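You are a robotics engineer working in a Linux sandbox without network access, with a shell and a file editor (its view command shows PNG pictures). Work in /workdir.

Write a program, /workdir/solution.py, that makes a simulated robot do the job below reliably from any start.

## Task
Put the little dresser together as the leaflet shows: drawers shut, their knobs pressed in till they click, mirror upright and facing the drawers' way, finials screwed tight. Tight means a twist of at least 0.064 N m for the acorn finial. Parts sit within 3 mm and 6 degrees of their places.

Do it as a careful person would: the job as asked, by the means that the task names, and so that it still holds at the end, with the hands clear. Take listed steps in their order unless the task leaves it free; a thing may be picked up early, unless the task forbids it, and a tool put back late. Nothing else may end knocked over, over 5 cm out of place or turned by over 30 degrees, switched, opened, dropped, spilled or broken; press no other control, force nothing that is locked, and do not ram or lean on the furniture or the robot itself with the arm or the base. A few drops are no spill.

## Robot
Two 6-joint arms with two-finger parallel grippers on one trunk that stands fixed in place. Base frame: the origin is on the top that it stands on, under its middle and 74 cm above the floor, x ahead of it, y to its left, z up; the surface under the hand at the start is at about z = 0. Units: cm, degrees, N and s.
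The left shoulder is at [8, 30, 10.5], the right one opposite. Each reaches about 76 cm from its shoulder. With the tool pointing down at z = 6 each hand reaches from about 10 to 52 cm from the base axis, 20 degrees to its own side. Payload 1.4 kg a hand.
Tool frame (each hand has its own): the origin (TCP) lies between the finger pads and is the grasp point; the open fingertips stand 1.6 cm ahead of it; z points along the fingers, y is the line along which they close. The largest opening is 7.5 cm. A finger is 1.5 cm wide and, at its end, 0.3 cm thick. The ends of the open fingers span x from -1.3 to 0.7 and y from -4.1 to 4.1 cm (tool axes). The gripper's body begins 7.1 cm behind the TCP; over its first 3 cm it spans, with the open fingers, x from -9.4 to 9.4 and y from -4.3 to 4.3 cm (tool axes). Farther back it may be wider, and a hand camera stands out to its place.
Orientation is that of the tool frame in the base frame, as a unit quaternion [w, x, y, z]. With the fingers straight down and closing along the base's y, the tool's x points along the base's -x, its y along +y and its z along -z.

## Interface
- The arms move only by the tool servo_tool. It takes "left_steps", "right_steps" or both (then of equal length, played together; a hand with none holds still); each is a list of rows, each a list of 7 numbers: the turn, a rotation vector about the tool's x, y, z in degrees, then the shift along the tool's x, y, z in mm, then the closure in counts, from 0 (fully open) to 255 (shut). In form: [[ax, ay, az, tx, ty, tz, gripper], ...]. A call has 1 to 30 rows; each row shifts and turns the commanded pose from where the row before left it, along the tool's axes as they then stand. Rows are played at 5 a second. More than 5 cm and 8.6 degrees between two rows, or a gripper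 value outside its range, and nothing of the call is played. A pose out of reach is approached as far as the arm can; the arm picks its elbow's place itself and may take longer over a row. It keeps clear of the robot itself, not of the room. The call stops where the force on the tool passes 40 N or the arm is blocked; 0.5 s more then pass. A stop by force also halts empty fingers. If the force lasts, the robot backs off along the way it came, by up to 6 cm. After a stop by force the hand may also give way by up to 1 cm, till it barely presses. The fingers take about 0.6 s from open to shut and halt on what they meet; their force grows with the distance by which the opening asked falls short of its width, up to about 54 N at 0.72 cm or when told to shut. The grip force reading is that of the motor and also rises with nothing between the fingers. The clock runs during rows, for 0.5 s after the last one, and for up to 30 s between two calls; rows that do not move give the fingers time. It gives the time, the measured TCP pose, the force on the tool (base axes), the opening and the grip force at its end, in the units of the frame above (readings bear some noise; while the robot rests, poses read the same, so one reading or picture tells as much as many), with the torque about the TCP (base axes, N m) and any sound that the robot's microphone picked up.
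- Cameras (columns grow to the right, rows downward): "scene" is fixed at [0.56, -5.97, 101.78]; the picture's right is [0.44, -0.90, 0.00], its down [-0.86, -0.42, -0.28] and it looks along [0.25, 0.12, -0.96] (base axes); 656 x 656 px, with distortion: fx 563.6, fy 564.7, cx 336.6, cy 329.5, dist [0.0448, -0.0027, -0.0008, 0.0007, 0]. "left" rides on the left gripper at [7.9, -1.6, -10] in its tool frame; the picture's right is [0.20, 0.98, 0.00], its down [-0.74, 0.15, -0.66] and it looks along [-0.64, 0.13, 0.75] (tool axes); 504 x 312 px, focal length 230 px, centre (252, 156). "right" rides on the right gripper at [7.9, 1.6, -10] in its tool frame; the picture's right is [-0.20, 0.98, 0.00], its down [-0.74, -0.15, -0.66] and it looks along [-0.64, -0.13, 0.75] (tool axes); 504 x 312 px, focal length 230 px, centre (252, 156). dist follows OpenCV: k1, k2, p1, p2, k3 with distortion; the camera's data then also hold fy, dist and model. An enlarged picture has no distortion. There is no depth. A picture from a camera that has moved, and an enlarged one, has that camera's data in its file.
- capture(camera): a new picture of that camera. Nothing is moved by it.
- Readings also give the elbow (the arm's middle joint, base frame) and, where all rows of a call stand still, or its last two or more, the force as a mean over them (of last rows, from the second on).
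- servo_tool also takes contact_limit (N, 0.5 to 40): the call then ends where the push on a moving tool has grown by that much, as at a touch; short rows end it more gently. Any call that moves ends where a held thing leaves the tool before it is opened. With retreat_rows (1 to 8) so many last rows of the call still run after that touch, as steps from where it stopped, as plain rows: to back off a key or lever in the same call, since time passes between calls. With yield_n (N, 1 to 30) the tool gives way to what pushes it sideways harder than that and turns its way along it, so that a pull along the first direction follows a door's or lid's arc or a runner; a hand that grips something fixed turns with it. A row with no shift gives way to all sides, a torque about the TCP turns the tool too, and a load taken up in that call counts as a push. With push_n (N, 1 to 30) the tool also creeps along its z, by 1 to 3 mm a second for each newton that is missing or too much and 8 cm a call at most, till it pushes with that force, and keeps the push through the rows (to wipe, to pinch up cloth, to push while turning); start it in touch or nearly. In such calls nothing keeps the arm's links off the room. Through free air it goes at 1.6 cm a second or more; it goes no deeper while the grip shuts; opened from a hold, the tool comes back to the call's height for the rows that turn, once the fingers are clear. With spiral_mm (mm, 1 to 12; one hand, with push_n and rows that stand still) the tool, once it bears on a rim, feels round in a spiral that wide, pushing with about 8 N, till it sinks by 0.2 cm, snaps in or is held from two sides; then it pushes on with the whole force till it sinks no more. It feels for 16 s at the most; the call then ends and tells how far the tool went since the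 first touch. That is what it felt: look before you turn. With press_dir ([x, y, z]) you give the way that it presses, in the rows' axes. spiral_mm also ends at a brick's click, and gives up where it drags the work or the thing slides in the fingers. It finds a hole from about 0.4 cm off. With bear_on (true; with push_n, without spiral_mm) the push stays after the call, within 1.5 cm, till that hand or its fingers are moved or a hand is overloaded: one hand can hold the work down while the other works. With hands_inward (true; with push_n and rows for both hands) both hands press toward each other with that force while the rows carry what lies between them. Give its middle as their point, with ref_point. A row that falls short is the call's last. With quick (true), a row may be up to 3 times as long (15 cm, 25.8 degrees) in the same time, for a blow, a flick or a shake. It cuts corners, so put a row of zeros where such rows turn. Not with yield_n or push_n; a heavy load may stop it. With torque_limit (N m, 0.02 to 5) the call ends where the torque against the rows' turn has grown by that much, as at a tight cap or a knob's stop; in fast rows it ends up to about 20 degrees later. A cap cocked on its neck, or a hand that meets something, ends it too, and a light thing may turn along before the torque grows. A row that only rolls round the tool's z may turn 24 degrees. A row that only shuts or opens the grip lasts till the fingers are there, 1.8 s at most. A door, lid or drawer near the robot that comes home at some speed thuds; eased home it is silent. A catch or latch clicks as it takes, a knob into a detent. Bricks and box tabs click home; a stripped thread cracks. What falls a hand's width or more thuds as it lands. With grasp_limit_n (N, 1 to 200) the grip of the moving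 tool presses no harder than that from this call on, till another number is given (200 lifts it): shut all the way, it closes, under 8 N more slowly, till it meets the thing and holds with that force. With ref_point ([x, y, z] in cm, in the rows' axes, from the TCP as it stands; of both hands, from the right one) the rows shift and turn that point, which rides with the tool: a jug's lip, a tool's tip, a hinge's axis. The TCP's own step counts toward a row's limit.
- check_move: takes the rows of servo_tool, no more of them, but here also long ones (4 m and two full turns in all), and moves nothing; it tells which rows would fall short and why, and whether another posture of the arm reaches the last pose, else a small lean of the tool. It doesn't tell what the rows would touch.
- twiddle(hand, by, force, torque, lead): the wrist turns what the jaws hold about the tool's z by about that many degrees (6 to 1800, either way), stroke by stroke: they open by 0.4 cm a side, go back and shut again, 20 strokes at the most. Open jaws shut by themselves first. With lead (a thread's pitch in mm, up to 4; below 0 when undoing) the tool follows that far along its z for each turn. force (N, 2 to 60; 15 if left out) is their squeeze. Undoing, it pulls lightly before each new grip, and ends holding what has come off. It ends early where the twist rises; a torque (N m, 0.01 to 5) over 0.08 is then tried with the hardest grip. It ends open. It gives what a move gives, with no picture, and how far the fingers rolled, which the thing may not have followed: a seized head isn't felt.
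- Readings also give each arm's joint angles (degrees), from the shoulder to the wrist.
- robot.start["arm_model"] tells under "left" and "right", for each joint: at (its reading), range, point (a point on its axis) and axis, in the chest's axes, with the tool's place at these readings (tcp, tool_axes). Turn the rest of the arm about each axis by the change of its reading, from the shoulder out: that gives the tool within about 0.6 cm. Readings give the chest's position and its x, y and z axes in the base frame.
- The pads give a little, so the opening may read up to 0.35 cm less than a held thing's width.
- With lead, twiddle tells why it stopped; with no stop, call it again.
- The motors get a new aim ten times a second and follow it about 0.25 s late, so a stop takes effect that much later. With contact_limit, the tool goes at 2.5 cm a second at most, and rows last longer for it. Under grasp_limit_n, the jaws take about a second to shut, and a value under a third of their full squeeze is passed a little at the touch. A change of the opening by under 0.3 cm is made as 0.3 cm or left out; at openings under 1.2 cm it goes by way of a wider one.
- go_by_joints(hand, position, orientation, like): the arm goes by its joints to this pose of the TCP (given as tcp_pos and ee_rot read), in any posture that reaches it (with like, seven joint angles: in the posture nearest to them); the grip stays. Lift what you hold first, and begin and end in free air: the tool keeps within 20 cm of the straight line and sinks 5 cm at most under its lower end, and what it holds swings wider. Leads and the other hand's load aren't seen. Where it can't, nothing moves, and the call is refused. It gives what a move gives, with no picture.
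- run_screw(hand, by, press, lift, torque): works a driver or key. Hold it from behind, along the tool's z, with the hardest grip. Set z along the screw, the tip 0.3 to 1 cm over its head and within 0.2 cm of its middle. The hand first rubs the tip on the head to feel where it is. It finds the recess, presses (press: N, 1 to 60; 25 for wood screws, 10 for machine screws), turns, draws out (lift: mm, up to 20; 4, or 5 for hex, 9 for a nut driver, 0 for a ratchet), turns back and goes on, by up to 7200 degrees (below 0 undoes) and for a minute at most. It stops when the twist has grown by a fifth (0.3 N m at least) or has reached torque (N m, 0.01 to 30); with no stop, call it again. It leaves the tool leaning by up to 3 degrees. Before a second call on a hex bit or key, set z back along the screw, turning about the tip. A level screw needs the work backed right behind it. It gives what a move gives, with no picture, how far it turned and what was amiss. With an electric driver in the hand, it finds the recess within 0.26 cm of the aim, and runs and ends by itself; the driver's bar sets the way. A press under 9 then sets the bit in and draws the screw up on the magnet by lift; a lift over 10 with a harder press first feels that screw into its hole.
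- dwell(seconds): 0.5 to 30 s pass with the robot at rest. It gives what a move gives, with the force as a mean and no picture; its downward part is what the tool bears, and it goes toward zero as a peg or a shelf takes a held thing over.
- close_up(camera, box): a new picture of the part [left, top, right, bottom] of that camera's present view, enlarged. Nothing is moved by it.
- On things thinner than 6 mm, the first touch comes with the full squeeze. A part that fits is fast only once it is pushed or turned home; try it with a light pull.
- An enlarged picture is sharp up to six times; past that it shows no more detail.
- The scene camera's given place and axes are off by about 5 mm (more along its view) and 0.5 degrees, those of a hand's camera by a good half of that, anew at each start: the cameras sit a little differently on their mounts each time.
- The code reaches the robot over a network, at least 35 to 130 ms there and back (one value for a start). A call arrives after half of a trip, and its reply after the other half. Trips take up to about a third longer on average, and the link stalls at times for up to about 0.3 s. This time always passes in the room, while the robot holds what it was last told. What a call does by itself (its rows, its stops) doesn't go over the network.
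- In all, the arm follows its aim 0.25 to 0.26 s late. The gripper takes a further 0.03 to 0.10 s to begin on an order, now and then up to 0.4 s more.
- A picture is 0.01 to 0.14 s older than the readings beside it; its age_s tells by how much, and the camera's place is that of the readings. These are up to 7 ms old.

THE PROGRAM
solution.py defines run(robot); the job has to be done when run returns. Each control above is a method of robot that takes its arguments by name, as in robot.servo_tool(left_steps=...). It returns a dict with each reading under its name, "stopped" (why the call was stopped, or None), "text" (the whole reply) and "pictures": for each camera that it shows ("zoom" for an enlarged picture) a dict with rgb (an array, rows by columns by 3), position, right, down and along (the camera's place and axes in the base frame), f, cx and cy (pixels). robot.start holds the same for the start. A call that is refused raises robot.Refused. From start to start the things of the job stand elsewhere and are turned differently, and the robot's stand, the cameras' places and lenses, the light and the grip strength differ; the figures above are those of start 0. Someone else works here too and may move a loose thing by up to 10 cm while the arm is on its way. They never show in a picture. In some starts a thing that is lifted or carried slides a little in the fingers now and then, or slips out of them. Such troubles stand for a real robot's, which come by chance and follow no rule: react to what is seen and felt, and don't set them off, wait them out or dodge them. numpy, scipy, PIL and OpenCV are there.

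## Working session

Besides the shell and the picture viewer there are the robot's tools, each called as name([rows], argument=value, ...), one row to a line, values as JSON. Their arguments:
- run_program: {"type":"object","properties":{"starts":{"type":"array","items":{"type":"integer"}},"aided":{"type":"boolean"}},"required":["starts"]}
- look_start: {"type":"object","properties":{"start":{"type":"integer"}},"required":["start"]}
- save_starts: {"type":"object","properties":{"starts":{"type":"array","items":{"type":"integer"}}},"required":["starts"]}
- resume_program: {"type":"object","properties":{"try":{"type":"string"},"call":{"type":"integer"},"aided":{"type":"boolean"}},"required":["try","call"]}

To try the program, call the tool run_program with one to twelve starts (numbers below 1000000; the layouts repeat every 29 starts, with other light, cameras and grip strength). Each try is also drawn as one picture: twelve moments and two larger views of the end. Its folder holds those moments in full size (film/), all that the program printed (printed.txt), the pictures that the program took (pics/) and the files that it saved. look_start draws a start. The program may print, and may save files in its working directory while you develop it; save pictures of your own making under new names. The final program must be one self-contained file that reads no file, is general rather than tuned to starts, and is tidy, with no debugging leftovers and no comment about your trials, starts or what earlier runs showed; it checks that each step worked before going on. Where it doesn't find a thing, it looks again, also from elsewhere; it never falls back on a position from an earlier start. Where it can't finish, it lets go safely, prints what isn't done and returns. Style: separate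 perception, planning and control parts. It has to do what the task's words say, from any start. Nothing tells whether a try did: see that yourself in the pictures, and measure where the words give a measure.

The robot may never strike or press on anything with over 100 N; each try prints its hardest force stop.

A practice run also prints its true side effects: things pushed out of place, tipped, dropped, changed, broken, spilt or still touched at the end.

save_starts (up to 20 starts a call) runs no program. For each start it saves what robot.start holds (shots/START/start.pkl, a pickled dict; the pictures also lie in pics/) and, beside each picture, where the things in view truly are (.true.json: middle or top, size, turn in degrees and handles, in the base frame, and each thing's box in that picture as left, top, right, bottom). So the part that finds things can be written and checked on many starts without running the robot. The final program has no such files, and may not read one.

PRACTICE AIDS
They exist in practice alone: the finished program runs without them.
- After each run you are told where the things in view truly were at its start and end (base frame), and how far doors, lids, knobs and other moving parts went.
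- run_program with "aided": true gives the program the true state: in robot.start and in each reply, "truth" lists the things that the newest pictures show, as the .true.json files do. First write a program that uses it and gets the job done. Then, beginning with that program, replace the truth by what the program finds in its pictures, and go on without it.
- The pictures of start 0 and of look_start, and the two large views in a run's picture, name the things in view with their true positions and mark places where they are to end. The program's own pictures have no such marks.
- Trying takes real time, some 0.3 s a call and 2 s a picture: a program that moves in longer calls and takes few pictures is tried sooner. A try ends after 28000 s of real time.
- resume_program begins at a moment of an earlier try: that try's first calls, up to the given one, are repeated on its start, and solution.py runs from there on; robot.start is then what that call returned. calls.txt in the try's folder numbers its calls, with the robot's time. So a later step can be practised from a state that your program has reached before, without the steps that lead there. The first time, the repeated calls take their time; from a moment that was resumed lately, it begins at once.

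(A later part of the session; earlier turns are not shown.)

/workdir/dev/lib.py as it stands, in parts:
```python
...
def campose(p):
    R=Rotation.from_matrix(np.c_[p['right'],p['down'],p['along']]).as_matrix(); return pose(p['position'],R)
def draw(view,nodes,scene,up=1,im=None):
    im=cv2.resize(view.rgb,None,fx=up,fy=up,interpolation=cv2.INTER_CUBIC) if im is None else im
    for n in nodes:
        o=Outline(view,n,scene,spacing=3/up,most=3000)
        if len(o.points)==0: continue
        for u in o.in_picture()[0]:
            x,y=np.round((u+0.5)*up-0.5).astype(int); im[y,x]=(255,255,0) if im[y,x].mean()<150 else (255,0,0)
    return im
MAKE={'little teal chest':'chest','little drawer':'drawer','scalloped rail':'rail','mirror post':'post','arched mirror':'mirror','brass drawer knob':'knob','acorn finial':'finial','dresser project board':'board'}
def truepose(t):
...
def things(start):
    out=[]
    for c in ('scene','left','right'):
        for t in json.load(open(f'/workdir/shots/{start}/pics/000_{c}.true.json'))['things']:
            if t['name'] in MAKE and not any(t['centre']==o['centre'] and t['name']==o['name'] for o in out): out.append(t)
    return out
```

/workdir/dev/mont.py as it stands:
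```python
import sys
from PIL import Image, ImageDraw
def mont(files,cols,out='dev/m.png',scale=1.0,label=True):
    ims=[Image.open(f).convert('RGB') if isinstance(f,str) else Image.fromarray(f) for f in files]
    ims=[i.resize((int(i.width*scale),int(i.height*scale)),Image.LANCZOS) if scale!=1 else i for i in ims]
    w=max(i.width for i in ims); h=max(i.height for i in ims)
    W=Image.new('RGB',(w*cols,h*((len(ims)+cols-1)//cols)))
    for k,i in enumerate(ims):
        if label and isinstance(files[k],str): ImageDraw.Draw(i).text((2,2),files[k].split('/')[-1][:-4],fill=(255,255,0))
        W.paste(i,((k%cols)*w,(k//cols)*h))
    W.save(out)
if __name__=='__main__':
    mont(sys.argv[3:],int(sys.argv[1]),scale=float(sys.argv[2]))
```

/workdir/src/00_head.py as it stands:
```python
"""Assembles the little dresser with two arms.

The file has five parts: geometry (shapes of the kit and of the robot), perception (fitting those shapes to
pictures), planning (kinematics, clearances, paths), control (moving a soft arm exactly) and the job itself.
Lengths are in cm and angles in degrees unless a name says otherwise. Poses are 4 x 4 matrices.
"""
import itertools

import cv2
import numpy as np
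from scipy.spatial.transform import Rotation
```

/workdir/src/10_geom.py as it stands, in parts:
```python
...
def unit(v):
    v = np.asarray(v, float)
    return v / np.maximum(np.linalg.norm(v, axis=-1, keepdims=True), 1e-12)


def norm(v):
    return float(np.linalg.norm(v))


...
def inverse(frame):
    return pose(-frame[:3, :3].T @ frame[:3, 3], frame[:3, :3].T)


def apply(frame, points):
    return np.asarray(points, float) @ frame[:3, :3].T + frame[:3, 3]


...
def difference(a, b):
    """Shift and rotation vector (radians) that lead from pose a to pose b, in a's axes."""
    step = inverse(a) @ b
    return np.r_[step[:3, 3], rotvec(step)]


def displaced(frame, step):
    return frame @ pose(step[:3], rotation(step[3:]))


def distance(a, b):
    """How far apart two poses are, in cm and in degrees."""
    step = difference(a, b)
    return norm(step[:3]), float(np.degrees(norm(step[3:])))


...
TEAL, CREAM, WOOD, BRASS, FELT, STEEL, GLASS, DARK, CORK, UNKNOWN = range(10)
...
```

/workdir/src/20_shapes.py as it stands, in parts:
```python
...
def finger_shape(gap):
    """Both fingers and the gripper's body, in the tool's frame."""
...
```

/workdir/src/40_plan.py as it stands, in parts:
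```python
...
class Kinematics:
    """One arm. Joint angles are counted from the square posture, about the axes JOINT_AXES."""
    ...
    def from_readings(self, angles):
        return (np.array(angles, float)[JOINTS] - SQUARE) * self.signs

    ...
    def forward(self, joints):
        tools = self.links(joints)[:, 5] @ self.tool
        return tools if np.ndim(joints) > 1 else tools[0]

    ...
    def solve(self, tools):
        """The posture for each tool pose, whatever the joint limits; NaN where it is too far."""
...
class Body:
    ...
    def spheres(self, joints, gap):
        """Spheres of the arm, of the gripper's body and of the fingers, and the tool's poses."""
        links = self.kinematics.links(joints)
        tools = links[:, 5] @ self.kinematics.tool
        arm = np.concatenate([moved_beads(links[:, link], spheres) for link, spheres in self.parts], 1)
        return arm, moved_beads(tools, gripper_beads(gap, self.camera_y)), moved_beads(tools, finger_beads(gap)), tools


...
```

View /workdir/dev/m.png

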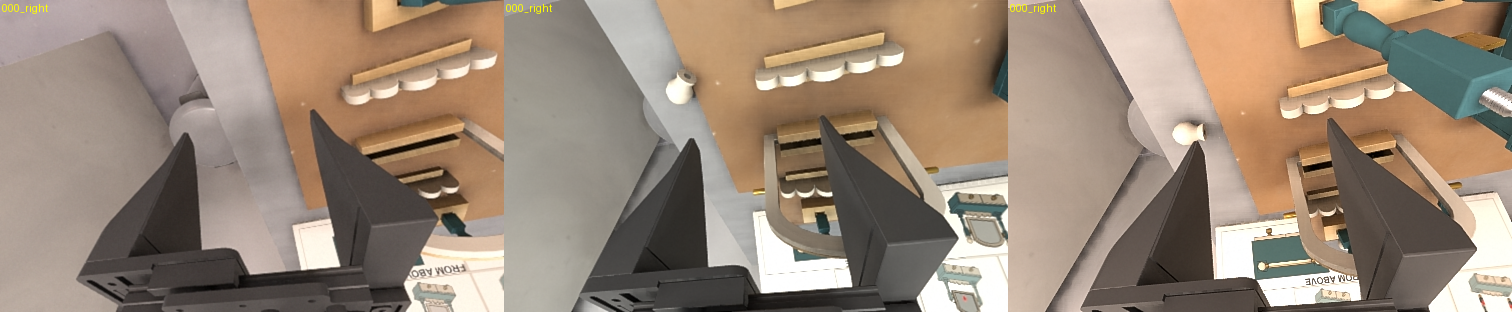

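```bash
cd /workdir; cat > src/30_vision.py <<'E'


# ======================================================================================================
# Perception: finding shapes in pictures and fitting their edges
# ======================================================================================================

# Looks of each material: log brightness beside the board's cork, log red over green, log blue over green.
LOOKS = np.array([(-0.1, -0.37, 0.02), (0.48, 0.09, -0.12), (0.21, 0.19, -0.29), (-0.1, 0.24, -0.72),
                  (-0.35, 0.55, 0.06), (0.3, 0.03, -0.03), (0.0, 0.0, 0.0), (-0.8, 0.02, -0.02),
                  (0.0, 0.26, -0.28), (0.24, 0.04, -0.03)], np.float32)
LOOK_SPREADS = np.array([(0.4, 0.12, 0.06), (0.2, 0.035, 0.045), (0.22, 0.04, 0.055), (0.4, 0.08, 0.16),
                         (0.3, 0.1, 0.07), (9, 9, 9), (9, 9, 9), (0.4, 0.05, 0.05),
                         (0.16, 0.04, 0.045), (0.3, 0.035, 0.04)], np.float32)


def twist_matrix(frame):
    """Turns a small step along and about a frame's axes into the step of the frame that it is given in."""
    result = np.zeros((6, 6))
    result[:3, :3] = result[3:, 3:] = frame[:3, :3]
    result[:3, 3:] = np.cross(frame[:3, 3], frame[:3, :3].T).T
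    return result


class Node:
    """A frame whose pose is estimated: a hand, a camera or a part. A child rides with its parent."""

    def __init__(self, name, local=np.eye(4), shape=None, parent=None):
        self.name, self.shape, self.parent = name, shape, parent
        self.local, self.cov = local.copy(), np.zeros((6, 6))

    @property
    def pose(self):
        return self.local if self.parent is None else self.parent.pose @ self.local

    def chain(self):
        return [self] + (self.parent.chain() if self.parent else [])

    def place(self, frame):
        self.local = frame.copy() if self.parent is None else inverse(self.parent.pose) @ frame

    def doubt(self, cm, degrees, about=None):
        """Sets how unsure the pose is, along and about the axes of a frame (by default its own)."""
        spread = np.r_[np.broadcast_to(cm, 3), np.radians(np.broadcast_to(degrees, 3))]
        root = (np.eye(6) if about is None else twist_matrix(inverse(self.pose) @ about)) * spread
        self.cov = root @ root.T

    def attach(self, parent):
        frame, self.parent = self.pose, parent
        self.place(frame)


def camera_pose(picture):
    axes = np.c_[picture['right'], picture['down'], picture['along']]
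    return pose(picture['position'], Rotation.from_matrix(axes).as_matrix())


class View:
    """A picture with its lens. The camera's node has x to the right, y down and z along the view.

    Screens are spheres that may hide things: the robot's arms."""

    def __init__(self, picture, camera, screens=np.zeros((0, 4))):
        self.camera, self.screens, self.rgb = camera, screens, np.ascontiguousarray(picture['rgb'])
        self.focal = np.array([picture['f'], picture.get('fy', picture['f'])], float)
        self.centre = np.array([picture['cx'], picture['cy']], float) - 0.5
        if picture.get('dist') is not None:
            lens = np.array([[self.focal[0], 0, self.centre[0]], [0, self.focal[1], self.centre[1]], [0, 0, 1]])
            self.rgb = cv2.undistort(self.rgb, lens, np.asarray(picture['dist'], float))
        self.size = np.array(self.rgb.shape[1::-1])
        smooth = cv2.GaussianBlur(self.rgb.astype(np.float32), (0, 0), 0.7)
        logs = np.log(smooth + 12)
        self.looks = np.dstack([np.log(smooth @ np.float32([0.3, 0.59, 0.11]) + 20),
                                logs[..., 0] - logs[..., 1], logs[..., 2] - logs[..., 1]]).astype(np.float32)

    def project(self, points):
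        """Pixels and depths of points in the base frame."""
        local = apply(inverse(self.camera.pose), points)
        return local[..., :2] / np.maximum(local[..., 2:], 1e-3) * self.focal + self.centre, local[..., 2]

    def rays(self, pixels):
        plane = (np.asarray(pixels, float) - self.centre) / self.focal
        return unit(np.concatenate([plane, np.ones_like(plane[..., :1])], -1) @ self.camera.pose[:3, :3].T)

    def inside(self, pixels, border=0):
        return np.all((pixels >= border) & (pixels <= self.size - 1 - border), -1)

    def sample(self, pixels):
        pixels = np.asarray(pixels, np.float32)
        return cv2.remap(self.looks, pixels[..., 0], pixels[..., 1], cv2.INTER_LINEAR, borderMode=cv2.BORDER_REPLICATE)

    def likeness(self):
        """For each pixel, the chance of each material. The cork, where it shows, sets the exposure and the cast."""
        pixels = self.looks[::4, ::4].reshape(-1, 3)
        cork = pixels[np.abs(pixels[:, 1:] - LOOKS[CORK, 1:]).max(1) < 0.09]
        cast_of_light = np.median(cork, 0) - LOOKS[CORK] if len(cork) > 0.03 * len(pixels) else (4.85, 0, 0)
        offs = (self.looks[:, :, None] - np.float32(cast_of_light) - LOOKS) / LOOK_SPREADS
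        chances = (1 + np.sum(offs ** 2, 3) / 5) ** -4 / np.sqrt(LOOK_SPREADS.prod(1))
        return chances / (chances.sum(2, keepdims=True) + 0.01)


def cast(nodes, eye, rays):
    """What rays meet first among the nodes: distance, index of the node, material and normal."""
    depth, owner = np.full(len(rays), 1e3), np.full(len(rays), -1)
    material, normal = np.full(len(rays), UNKNOWN), np.zeros((len(rays), 3))
    for index, node in enumerate(nodes):
        frame = node.pose
        far, stuff, face = node.shape.cast(apply(inverse(frame), eye), rays @ frame[:3, :3])
        first = far < depth
        depth[first], owner[first], material[first] = far[first], index, stuff[first]
        normal[first] = face[first] @ frame[:3, :3].T
    return depth, owner, material, normal


def screened(spheres, eye, rays):
    """Distance along each ray to the first of the spheres that it passes through."""
    centres = spheres[:, :3] - eye
    along = rays @ centres.T
    inside = (np.sum(centres ** 2, 1) - along ** 2 < spheres[:, 3] ** 2) & (along > spheres[:, 3])
    return np.where(inside, along, 1e3).min(1, initial=1e3)


class Outline:
    """Points on the edges of one part that a view should show, with the change of looks across each."""

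    def __init__(self, view, node, scene, spacing=4.0, most=300):
        self.view, self.node = view, node
        frame, eye = node.pose, view.camera.pose[:3, 3]
        edges = node.shape.edges
        front = np.einsum('nkc,nc->nk', edges[:, 2:], apply(inverse(frame), eye) - edges[:, 0]) > 0
        rim = front[:, 0] != front[:, 1]
        crease = node.shape.creased & (np.sum(edges[:, 2] * edges[:, 3], 1) < 0.87) & front.all(1)
        ends = apply(frame, edges[:, :2])
        pixels, depths = view.project(ends)
        far = np.maximum(np.linalg.norm(ends.mean(1) - eye, axis=1), 8)
        lengths = np.where(depths.min(1) > 2, np.linalg.norm(pixels[:, 1] - pixels[:, 0], axis=1), 1e9)
        lengths = np.minimum(lengths, 1.5 * np.linalg.norm(ends[:, 1] - ends[:, 0], axis=1) * view.focal[0] / far)
        lengths *= (rim | crease) & (depths.max(1) > 2)
        total = np.r_[0, np.cumsum(lengths)]
        marks = np.arange(spacing / 2, total[-1], spacing)
        self.edge = np.searchsorted(total, marks) - 1
        self.share = (marks - total[self.edge]) / lengths[self.edge]
        self.points = edges[self.edge, 0] + self.share[:, None] * (edges[self.edge, 1] - edges[self.edge, 0])
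        self.tangents = unit(edges[self.edge, 1] - edges[self.edge, 0])
        self.change = self.known = np.zeros(len(marks))
        pixels, depths = view.project(apply(frame, self.points))
        self._keep(np.flatnonzero(view.inside(pixels, 3) & (depths > 2)), 3 * most)
        if len(self.points):
            self._keep(self._telling(scene, eye), most)
        self.anchor, self.normals = self.in_picture()

    def _keep(self, chosen, most):
        chosen = chosen[np.linspace(0, len(chosen) - 1, min(len(chosen), most)).astype(int)]
        for name in ('edge', 'share', 'points', 'tangents', 'change', 'known'):
            setattr(self, name, getattr(self, name)[chosen])

    def _telling(self, scene, eye):
        """Casts rays to both sides of each point and gives the points that are seen and whose sides differ."""
        world = apply(self.node.pose, self.points)
        pixels, normals = self.in_picture()
        offsets = np.array([-0.25, 0.25, -1.6, 1.6])
        rays = self.view.rays(pixels[None] + offsets[:, None, None] * normals[None]).reshape(-1, 3)
        depth, owner, material, normal = cast(scene, eye, rays)
        depth, owner, material = (a.reshape(4, -1) for a in (depth, owner, material))
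        normal = normal.reshape(4, -1, 3)
        far = np.linalg.norm(world - eye, axis=1)
        slack = 0.03 + 2.5 * far / self.view.focal[0]
        own = owner == scene.index(self.node)
        seen = (own[:2] & (np.abs(depth[:2] - far) < 3 * slack)).any(0) & (depth[:2] > far - 3 * slack).all(0)
        seen &= screened(self.view.screens, eye, rays[:len(far)]) > far
        jump = np.abs(depth[0] - depth[1]) > 2 * slack
        differs = jump | (material[0] != material[1]) | (np.sum(normal[0] * normal[1], 1) < 0.8)
        clear = (own[2:] | (depth[2:] > far - 4 * slack)).all(0)
        looks = LOOKS[material[2:]]
        looks[..., 0] += 0.45 * (np.clip(normal[2:, :, 2], -0.5, 1) - 1)
        self.change = looks[1] - looks[0]
        self.known = ~np.isin(material[2:], (UNKNOWN, GLASS, STEEL)).any(0)
        return np.flatnonzero(seen & differs & clear)

    def in_picture(self):
        """Pixels of the points and the unit normals of their edges."""
        frame = self.node.pose
        pixels = self.view.project(apply(frame, self.points))[0]
        along = unit(self.view.project(apply(frame, self.points + 0.01 * self.tangents))[0] - pixels)
        return pixels, np.c_[-along[:, 1], along[:, 0]]

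    def strengths(self, reach):
        """For steps from -reach to reach across each point, how well the picture agrees with the edge expected."""
        line = self.anchor[:, None] + np.arange(-reach - 1, reach + 2)[None, :, None] * self.normals[:, None]
        along = np.c_[self.normals[:, 1], -self.normals[:, 0]][:, None]
        profile = sum(self.view.sample(line + k * along) for k in (-1.5, 0, 1.5)) / 3
        slope, known = (profile[:, 2:] - profile[:, :-2]) / 2, self.known[:, None]
        tint, expected = self.change[:, None, 1:], self.change[:, None, 0]
        size = np.linalg.norm(tint, axis=2)
        hue = np.sum(slope[..., 1:] * tint, 2) / np.maximum(size, 1e-6)
        light = np.where(known & (np.abs(expected) > 0.3) & (slope[..., 0] * expected < 0), 0.35, 1) * np.abs(slope[..., 0])
        tinted = np.clip(hue / (0.04 * size + 1e-6), 0.15, 1) * np.hypot(light, np.maximum(hue, 0))
        plain = np.hypot(light, 0.6 * np.linalg.norm(slope[..., 1:], axis=2))
        return np.where(known & (size > 0.2), tinted, plain) * self.view.inside(line[:, 1:-1], 1)

    def peaks(self, reach):
        """Where the strengths peak (pixels off each point) and how far each peak is to be trusted."""
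        strength = self.strengths(reach + 1)
        left, mid, right = strength[:, :-2], strength[:, 1:-1], strength[:, 2:]
        peaks = np.where((mid > left) & (mid >= right), mid, 0)
        places = np.arange(-reach, reach + 1) + 0.5 * (left - right) / np.minimum(left - 2 * mid + right, -1e-9) * (peaks > 0)
        nearby = cv2.dilate(peaks, np.ones((1, 9)))
        return places, peaks ** 2 / (peaks ** 2 + 0.025 ** 2) * (0.4 + 0.6 * peaks / np.maximum(nearby, 1e-6))

    def search(self, reach):
        self.found, self.trust = self.peaks(reach)
        self.grain = 0.8 + 0.012 * self.view.focal[0] / np.median(self.view.project(apply(self.node.pose, self.points))[1])

    def misfit(self, width):
        """Distance (pixels) from each point to its likeliest edge, and the weight that it deserves."""
        moved = np.sum((self.view.project(apply(self.node.pose, self.points))[0] - self.anchor) * self.normals, 1)
        gaps = self.found - moved[:, None]
        weights = self.trust / (1 + (gaps / (width * self.grain)) ** 2) ** 2
        best = weights.argmax(1)[:, None]
        return np.take_along_axis(gaps, best, 1)[:, 0], np.take_along_axis(weights, best, 1)[:, 0]

    def jacobian(self, free):
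        """Motion of each point across its edge for small steps of the free nodes."""
        camera = self.view.camera.pose
        world = apply(self.node.pose, self.points)
        local = apply(inverse(camera), world)
        across = self.normals * self.view.focal / local[:, 2:]
        pull = np.c_[across, -np.sum(across * local[:, :2], 1) / local[:, 2]] @ camera[:3, :3].T
        result = np.zeros((len(world), 6 * len(free)))
        for index, node in enumerate(free):
            sign = (node in self.node.chain()) - (node in self.view.camera.chain())
            if sign:
                frame = node.pose
                result[:, 6 * index:6 * index + 6] = sign * np.c_[pull @ frame[:3, :3],
                                                                  np.cross(world - frame[:3, 3], pull) @ frame[:3, :3]]
        return result


class Fit:
    """Moves free nodes so that the edges of parts lie on the pictures' edges.

    Each node's covariance holds it near the pose that it had when the fit was set up."""

    def __init__(self, free, scene):
        self.free, self.scene = list(free), scene
        self.priors = [node.local.copy() for node in free]
        self.cov = block_diag(*[node.cov + 1e-9 * np.eye(6) for node in free])
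        self.held = np.linalg.inv(self.cov)
        self.outlines = []

    def undo(self):
        for node, prior in zip(self.free, self.priors):
            node.local = prior.copy()

    def cov_of(self, node):
        start = 6 * self.free.index(node)
        return self.cov[start:start + 6, start:start + 6]

    def _outlines(self, pairs, most):
        outlines = (Outline(view, node, self.scene, most=most if node in self.free else most // 2) for view, node in pairs)
        return [outline for outline in outlines if len(outline.points) > 5]

    def _step(self, step):
        for index, node in enumerate(self.free):
            node.local = displaced(node.local, step[6 * index:6 * index + 6])

    def hunt(self, pairs, nodes=None):
        """Tries many poses of some free nodes, as far off as their doubt allows, and goes to the best."""
        nodes = nodes or self.free
        random, reach = np.random.default_rng(0), 50
        root = np.linalg.cholesky(np.linalg.inv(self.held))
        root = root[:, np.repeat([node in nodes for node in self.free], 6)]
        for scale in (1.0, 0.35):
            outlines = self._outlines(pairs, 160)
            if not outlines:
                return
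            motion = np.vstack([outline.jacobian(self.free) for outline in outlines]) @ root
            _, sizes, axes = np.linalg.svd(motion / np.sqrt(len(motion)), full_matrices=False)
            if sizes[0] * scale < 1.2:
                return
            sizes, axes = sizes[sizes > 0.4], axes[sizes > 0.4]
            motion = (motion @ axes.T).astype(np.float32)
            trust = np.vstack([outline.peaks(reach)[1] for outline in outlines]).astype(np.float32)
            tries = np.vstack([np.zeros(len(sizes)), random.normal(0, 1.2 * scale, (2000, len(sizes)))])
            for blur in np.geomspace(np.clip(sizes[0] * scale / 5, 1, 4), 0.8, 7):
                table = cv2.GaussianBlur(trust, (25, 1), blur) * blur * 2.5
                table = np.pad(np.minimum(table, 1), ((0, 0), (1, 1)))
                places = np.clip(np.rint(tries.astype(np.float32) @ motion.T).astype(int) + reach + 1, 0, 2 * reach + 2)
                scores = table[np.arange(len(table)), places].mean(1) - 0.003 * np.sum(tries ** 2, 1)
                best = tries[np.argsort(-scores)[:25]]
                noise = random.normal(size=(600, len(sizes))) * np.minimum(0.6 * scale, 1.2 * blur / sizes)
                tries = np.vstack([best, np.tile(best, (24, 1)) + noise])
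            self._step(root @ axes.T @ best[0])
            if np.abs(motion @ best[0]).mean() < 3:
                return

    def refine(self, pairs, widths=(3.0, 1.8)):
        """Least squares on the nearest edges."""
        for widest in widths:
            self.outlines = self._outlines(pairs, 320)
            for outline in self.outlines:
                outline.search(10)
            for width in np.geomspace(widest, 1.0, 5):
                information = self.held.copy()
                pull = -self.held @ np.concatenate([difference(p, node.local) for p, node in zip(self.priors, self.free)])
                for outline in self.outlines:
                    gaps, weights = outline.misfit(width)
                    jacobian = outline.jacobian(self.free)
                    weighted = jacobian.T * weights / (2.0 * outline.grain) ** 2
                    information += weighted @ jacobian
                    pull += weighted @ gaps
                self._step(np.linalg.solve(information, pull))
        self.cov = np.linalg.inv(information)

    def evidence(self, node=None):
        """The share of a part's outline that was found in the pictures, and the number of points on it."""
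        weights = [outline.misfit(2.0)[1] for outline in self.outlines if node in (None, outline.node)]
        weights = np.concatenate(weights + [np.zeros(0)])
        return float(weights.sum() / max(len(weights), 1)), len(weights)


class ColourMap:
    """A view's materials, with what the known parts hide or explain."""

    STEP = 3

    def __init__(self, view, scene):
        self.view, self.chances = view, view.likeness()
        grid = np.stack(np.meshgrid(*(np.arange(1, size + 1, self.STEP) for size in view.size)), -1)
        eye, rays = view.camera.pose[:3, 3], view.rays(grid).reshape(-1, 3)
        depth, _, material, _ = cast(scene, eye, rays)
        depth = np.where(material == GLASS, 0, np.minimum(depth, screened(view.screens, eye, rays)))
        self.depth, self.material = depth.reshape(grid.shape[:2]), material.reshape(grid.shape[:2])

    def vote(self, points, materials):
        """The chance of the given material at each point, and whether the picture can tell."""
        pixels, depths = self.view.project(points)
        usable = self.view.inside(pixels) & (depths > 3)
        u, v = np.moveaxis(np.where(usable[..., None], np.rint(pixels), 0).astype(int), -1, 0)
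        far = np.linalg.norm(points - self.view.camera.pose[:3, 3], axis=-1)
        cell = v // self.STEP, u // self.STEP
        return self.chances[v, u, materials], usable & (self.depth[cell] > far - 1.5) & (self.material[cell] != materials)

    def samples(self, shape, frame, count):
        """Points that a shape at this pose shows, with their materials, and points just beside it."""
        eye, middle = self.view.camera.pose[:3, 3], apply(frame, shape.middle)
        ahead = unit(middle - eye)
        across = unit(np.cross(ahead, (0.3, 0.1, 0.9)))
        across = np.array([across, np.cross(ahead, across)])
        corners = apply(frame, shape.corners) - eye
        flat_corners = corners @ across.T / np.maximum(corners @ ahead, 3)[:, None]
        low, high = flat_corners.min(0), flat_corners.max(0)
        step = np.sqrt(np.prod(high - low)) / count
        grid = np.stack(np.meshgrid(*(np.arange(a - 2 * step, b + 2.5 * step, step) for a, b in zip(low, high))), -1)
        rays = unit(ahead + grid.reshape(-1, 2) @ across)
        depth, _, material, _ = cast([Node('', frame, shape)], eye, rays)
        hit = depth < 1e3
        beside = (cv2.dilate(hit.reshape(grid.shape[:2]).astype(np.uint8), np.ones((3, 3))).ravel() > 0) & ~hit
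        nearest = cv2.erode(depth.reshape(grid.shape[:2]), np.ones((3, 3))).ravel()
        hit &= ~np.isin(material, (GLASS, STEEL, DARK))
        return eye + rays[hit] * depth[hit, None], material[hit], eye + rays[beside] * nearest[beside, None]

    def match(self, shape, colour, frame, shifts, count):
        """How well the colours agree with the shape at a pose, for each of some shifts."""
        inner, materials, outer = self.samples(shape, frame, count)
        chance, usable = self.vote(inner + shifts[:, None], materials)
        score = np.sum(usable * (chance - 0.3), 1) / max(len(inner), 1)
        chance, usable = self.vote(outer + shifts[:, None], colour)
        return score - 0.6 * np.sum(usable * (chance - 0.2), 1) / max(len(outer), 1)


def likely_poses(maps, shape, colour, attitudes, spots, count=12, most=4):
    """The poses, each an attitude shifted to one of the spots, that the colours speak for most."""
    found, size = [], shape.radius
    if not len(spots):
        return []
    tiles = np.unique(np.floor(spots[:, :2] / max(8.0, size)), axis=0, return_inverse=True)[1].ravel()
    for tile in range(tiles.max() + 1):
        near = spots[tiles == tile]
        middle = near.mean(0)
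        seeing = [m for m in maps if m.view.inside(m.view.project(middle)[0], -200) and m.view.project(middle)[1] > 3]
        for attitude in attitudes if seeing else []:
            scores = sum(m.match(shape, colour, pose(middle) @ attitude, near - middle, count) for m in seeing)
            found.append((float(scores.max()), pose(near[scores.argmax()]) @ attitude))
    result = []
    for score, frame in sorted(found, key=lambda entry: -entry[0]):
        apart = [(norm(apply(frame, shape.middle) - apply(other, shape.middle)), distance(frame, other)[1]) for _, other in result]
        if len(result) < most and score > 0.1 and all(cm > 0.5 * size or degrees > 35 for cm, degrees in apart):
            result.append((score, frame))
    return result
E
sed -i 's/^from scipy.spatial.transform import Rotation/from scipy.linalg import block_diag\nfrom scipy.spatial.transform import Rotation/' src/00_head.py
cat > dev/t9.py <<'E'
from lib import *
SH={k:globals()[k+'_shape']() for k in MAKE.values()}
def quat(q): return Rotation.from_quat(q[1:]+q[:1]).as_matrix()
LOG,S=pickle.load(open('runs/008_start0/log.pkl','rb')); side='left'
k=Kinematics(S['arm_model'][side],np.array(S['chest position']))
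M=inverse(pose(S['left_tcp_pos'],quat(S['left_ee_rot'])))@camera_pose(S['pictures'][side])
sc=[Node(MAKE[t['name']],truepose(t),SH[MAKE[t['name']]]) for t in things(0)]
rng=np.random.default_rng(1); ims=[]
for e in [e for e in LOG if e['tag']=='r'][:14]:
    q=k.from_readings(e['r']['left_joint angles']); out=[]; t0=time.time()
    for i in range(5):
        dq=rng.normal(0,1.3,6)*(i>0); T=k.forward(q+dq)
        h=Node('h',T,finger_shape(7.5)); A=block_diag(T[:3,:3].T,T[:3,:3].T)@k.jacobian(q); h.cov=A@A.T*1.5**2
        v=View(e['pic'],Node('c',M,parent=h)); pairs=[(v,n) for n in sc if n.name in('chest','drawer','board','rail','mirror')]
        f=Fit([h],sc+[h]); f.hunt(pairs); f.refine(pairs); out.append((k.solve(h.pose)-q,f.evidence()))
        if i==0: ims.append(draw(v,sc,sc+[h]))
    print(out[0][0],[round(o[1][0],2) for o in out],out[0][1][1],[round(float(np.abs(o[0]-out[0][0]).max()),1) for o in out],round((time.time()-t0)/5,2))
mont(ims[:6],3)
E
python3 dev/t9.py
```

```text
[-0.25  0.92 -1.18  0.79  1.06  2.69] [0.66, 0.66, 0.67, 0.66, 0.66] 479 [0.0, 0.0, 0.2, 0.1, 0.3] 0.12
[ 0.21  0.3  -0.58  1.04  1.03  2.22] [0.65, 0.62, 0.64, 0.64, 0.56] 333 [0.0, 0.7, 0.1, 0.1, 2.0] 0.13
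[-0.59  0.88 -1.07  0.35  1.44  3.19] [0.7, 0.7, 0.69, 0.69, 0.7] 690 [0.0, 0.1, 0.0, 0.1, 0.0] 0.15
[-0.3   1.   -1.31  0.5   1.32  3.49] [0.65, 0.66, 0.65, 0.65, 0.65] 702 [0.0, 0.2, 0.1, 0.1, 0.2] 0.16
[-0.99  0.76 -0.92  0.61  1.37  3.11] [0.7, 0.7, 0.7, 0.71, 0.71] 460 [0.0, 0.2, 0.1, 0.5, 0.3] 0.13
[-0.58  0.59 -0.57 -0.03  1.85  3.17] [0.68, 0.68, 0.68, 0.68, 0.68] 769 [0.0, 0.6, 0.0, 0.1, 0.2] 0.15
[-0.55  0.67 -1.07  0.96  0.92  3.01] [0.69, 0.69, 0.62, 0.68, 0.69] 435 [0.0, 0.2, 1.5, 0.4, 0.3] 0.13
[-0.21  0.85 -1.08  0.52  1.14  2.01] [0.63, 0.63, 0.64, 0.63, 0.64] 506 [0.0, 0.7, 0.1, 0.1, 0.2] 0.15
[-0.54  0.45 -0.57  0.1   0.99  3.05] [0.67, 0.68, 0.67, 0.66, 0.66] 473 [0.0, 0.2, 0.2, 0.2, 0.2] 0.14
[ 0.06  1.71 -2.4   1.27  0.81  2.28] [0.7, 0.7, 0.71, 0.69, 0.7] 460 [0.0, 0.6, 0.5, 1.0, 0.4] 0.13
[-0.47  0.96 -1.19  0.34  1.37  3.12] [0.64, 0.64, 0.64, 0.65, 0.64] 711 [0.0, 0.1, 0.1, 0.1, 0.0] 0.15
[-0.51  0.19 -1.24  1.01  0.83  2.59] [0.67, 0.66, 0.68, 0.66, 0.67] 542 [0.0, 0.7, 0.1, 0.2, 0.5] 0.12
[-0.78  0.07 -0.59  0.14  1.75  3.64] [0.65, 0.41, 0.65, 0.65, 0.65] 577 [0.0, 2.8, 0.1, 0.1, 0.0] 0.16
[-0.52  0.42 -0.92  1.32  1.11  3.03] [0.7, 0.65, 0.71, 0.69, 0.71] 350 [0.0, 0.6, 0.3, 0.2, 0.2] 0.13
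```

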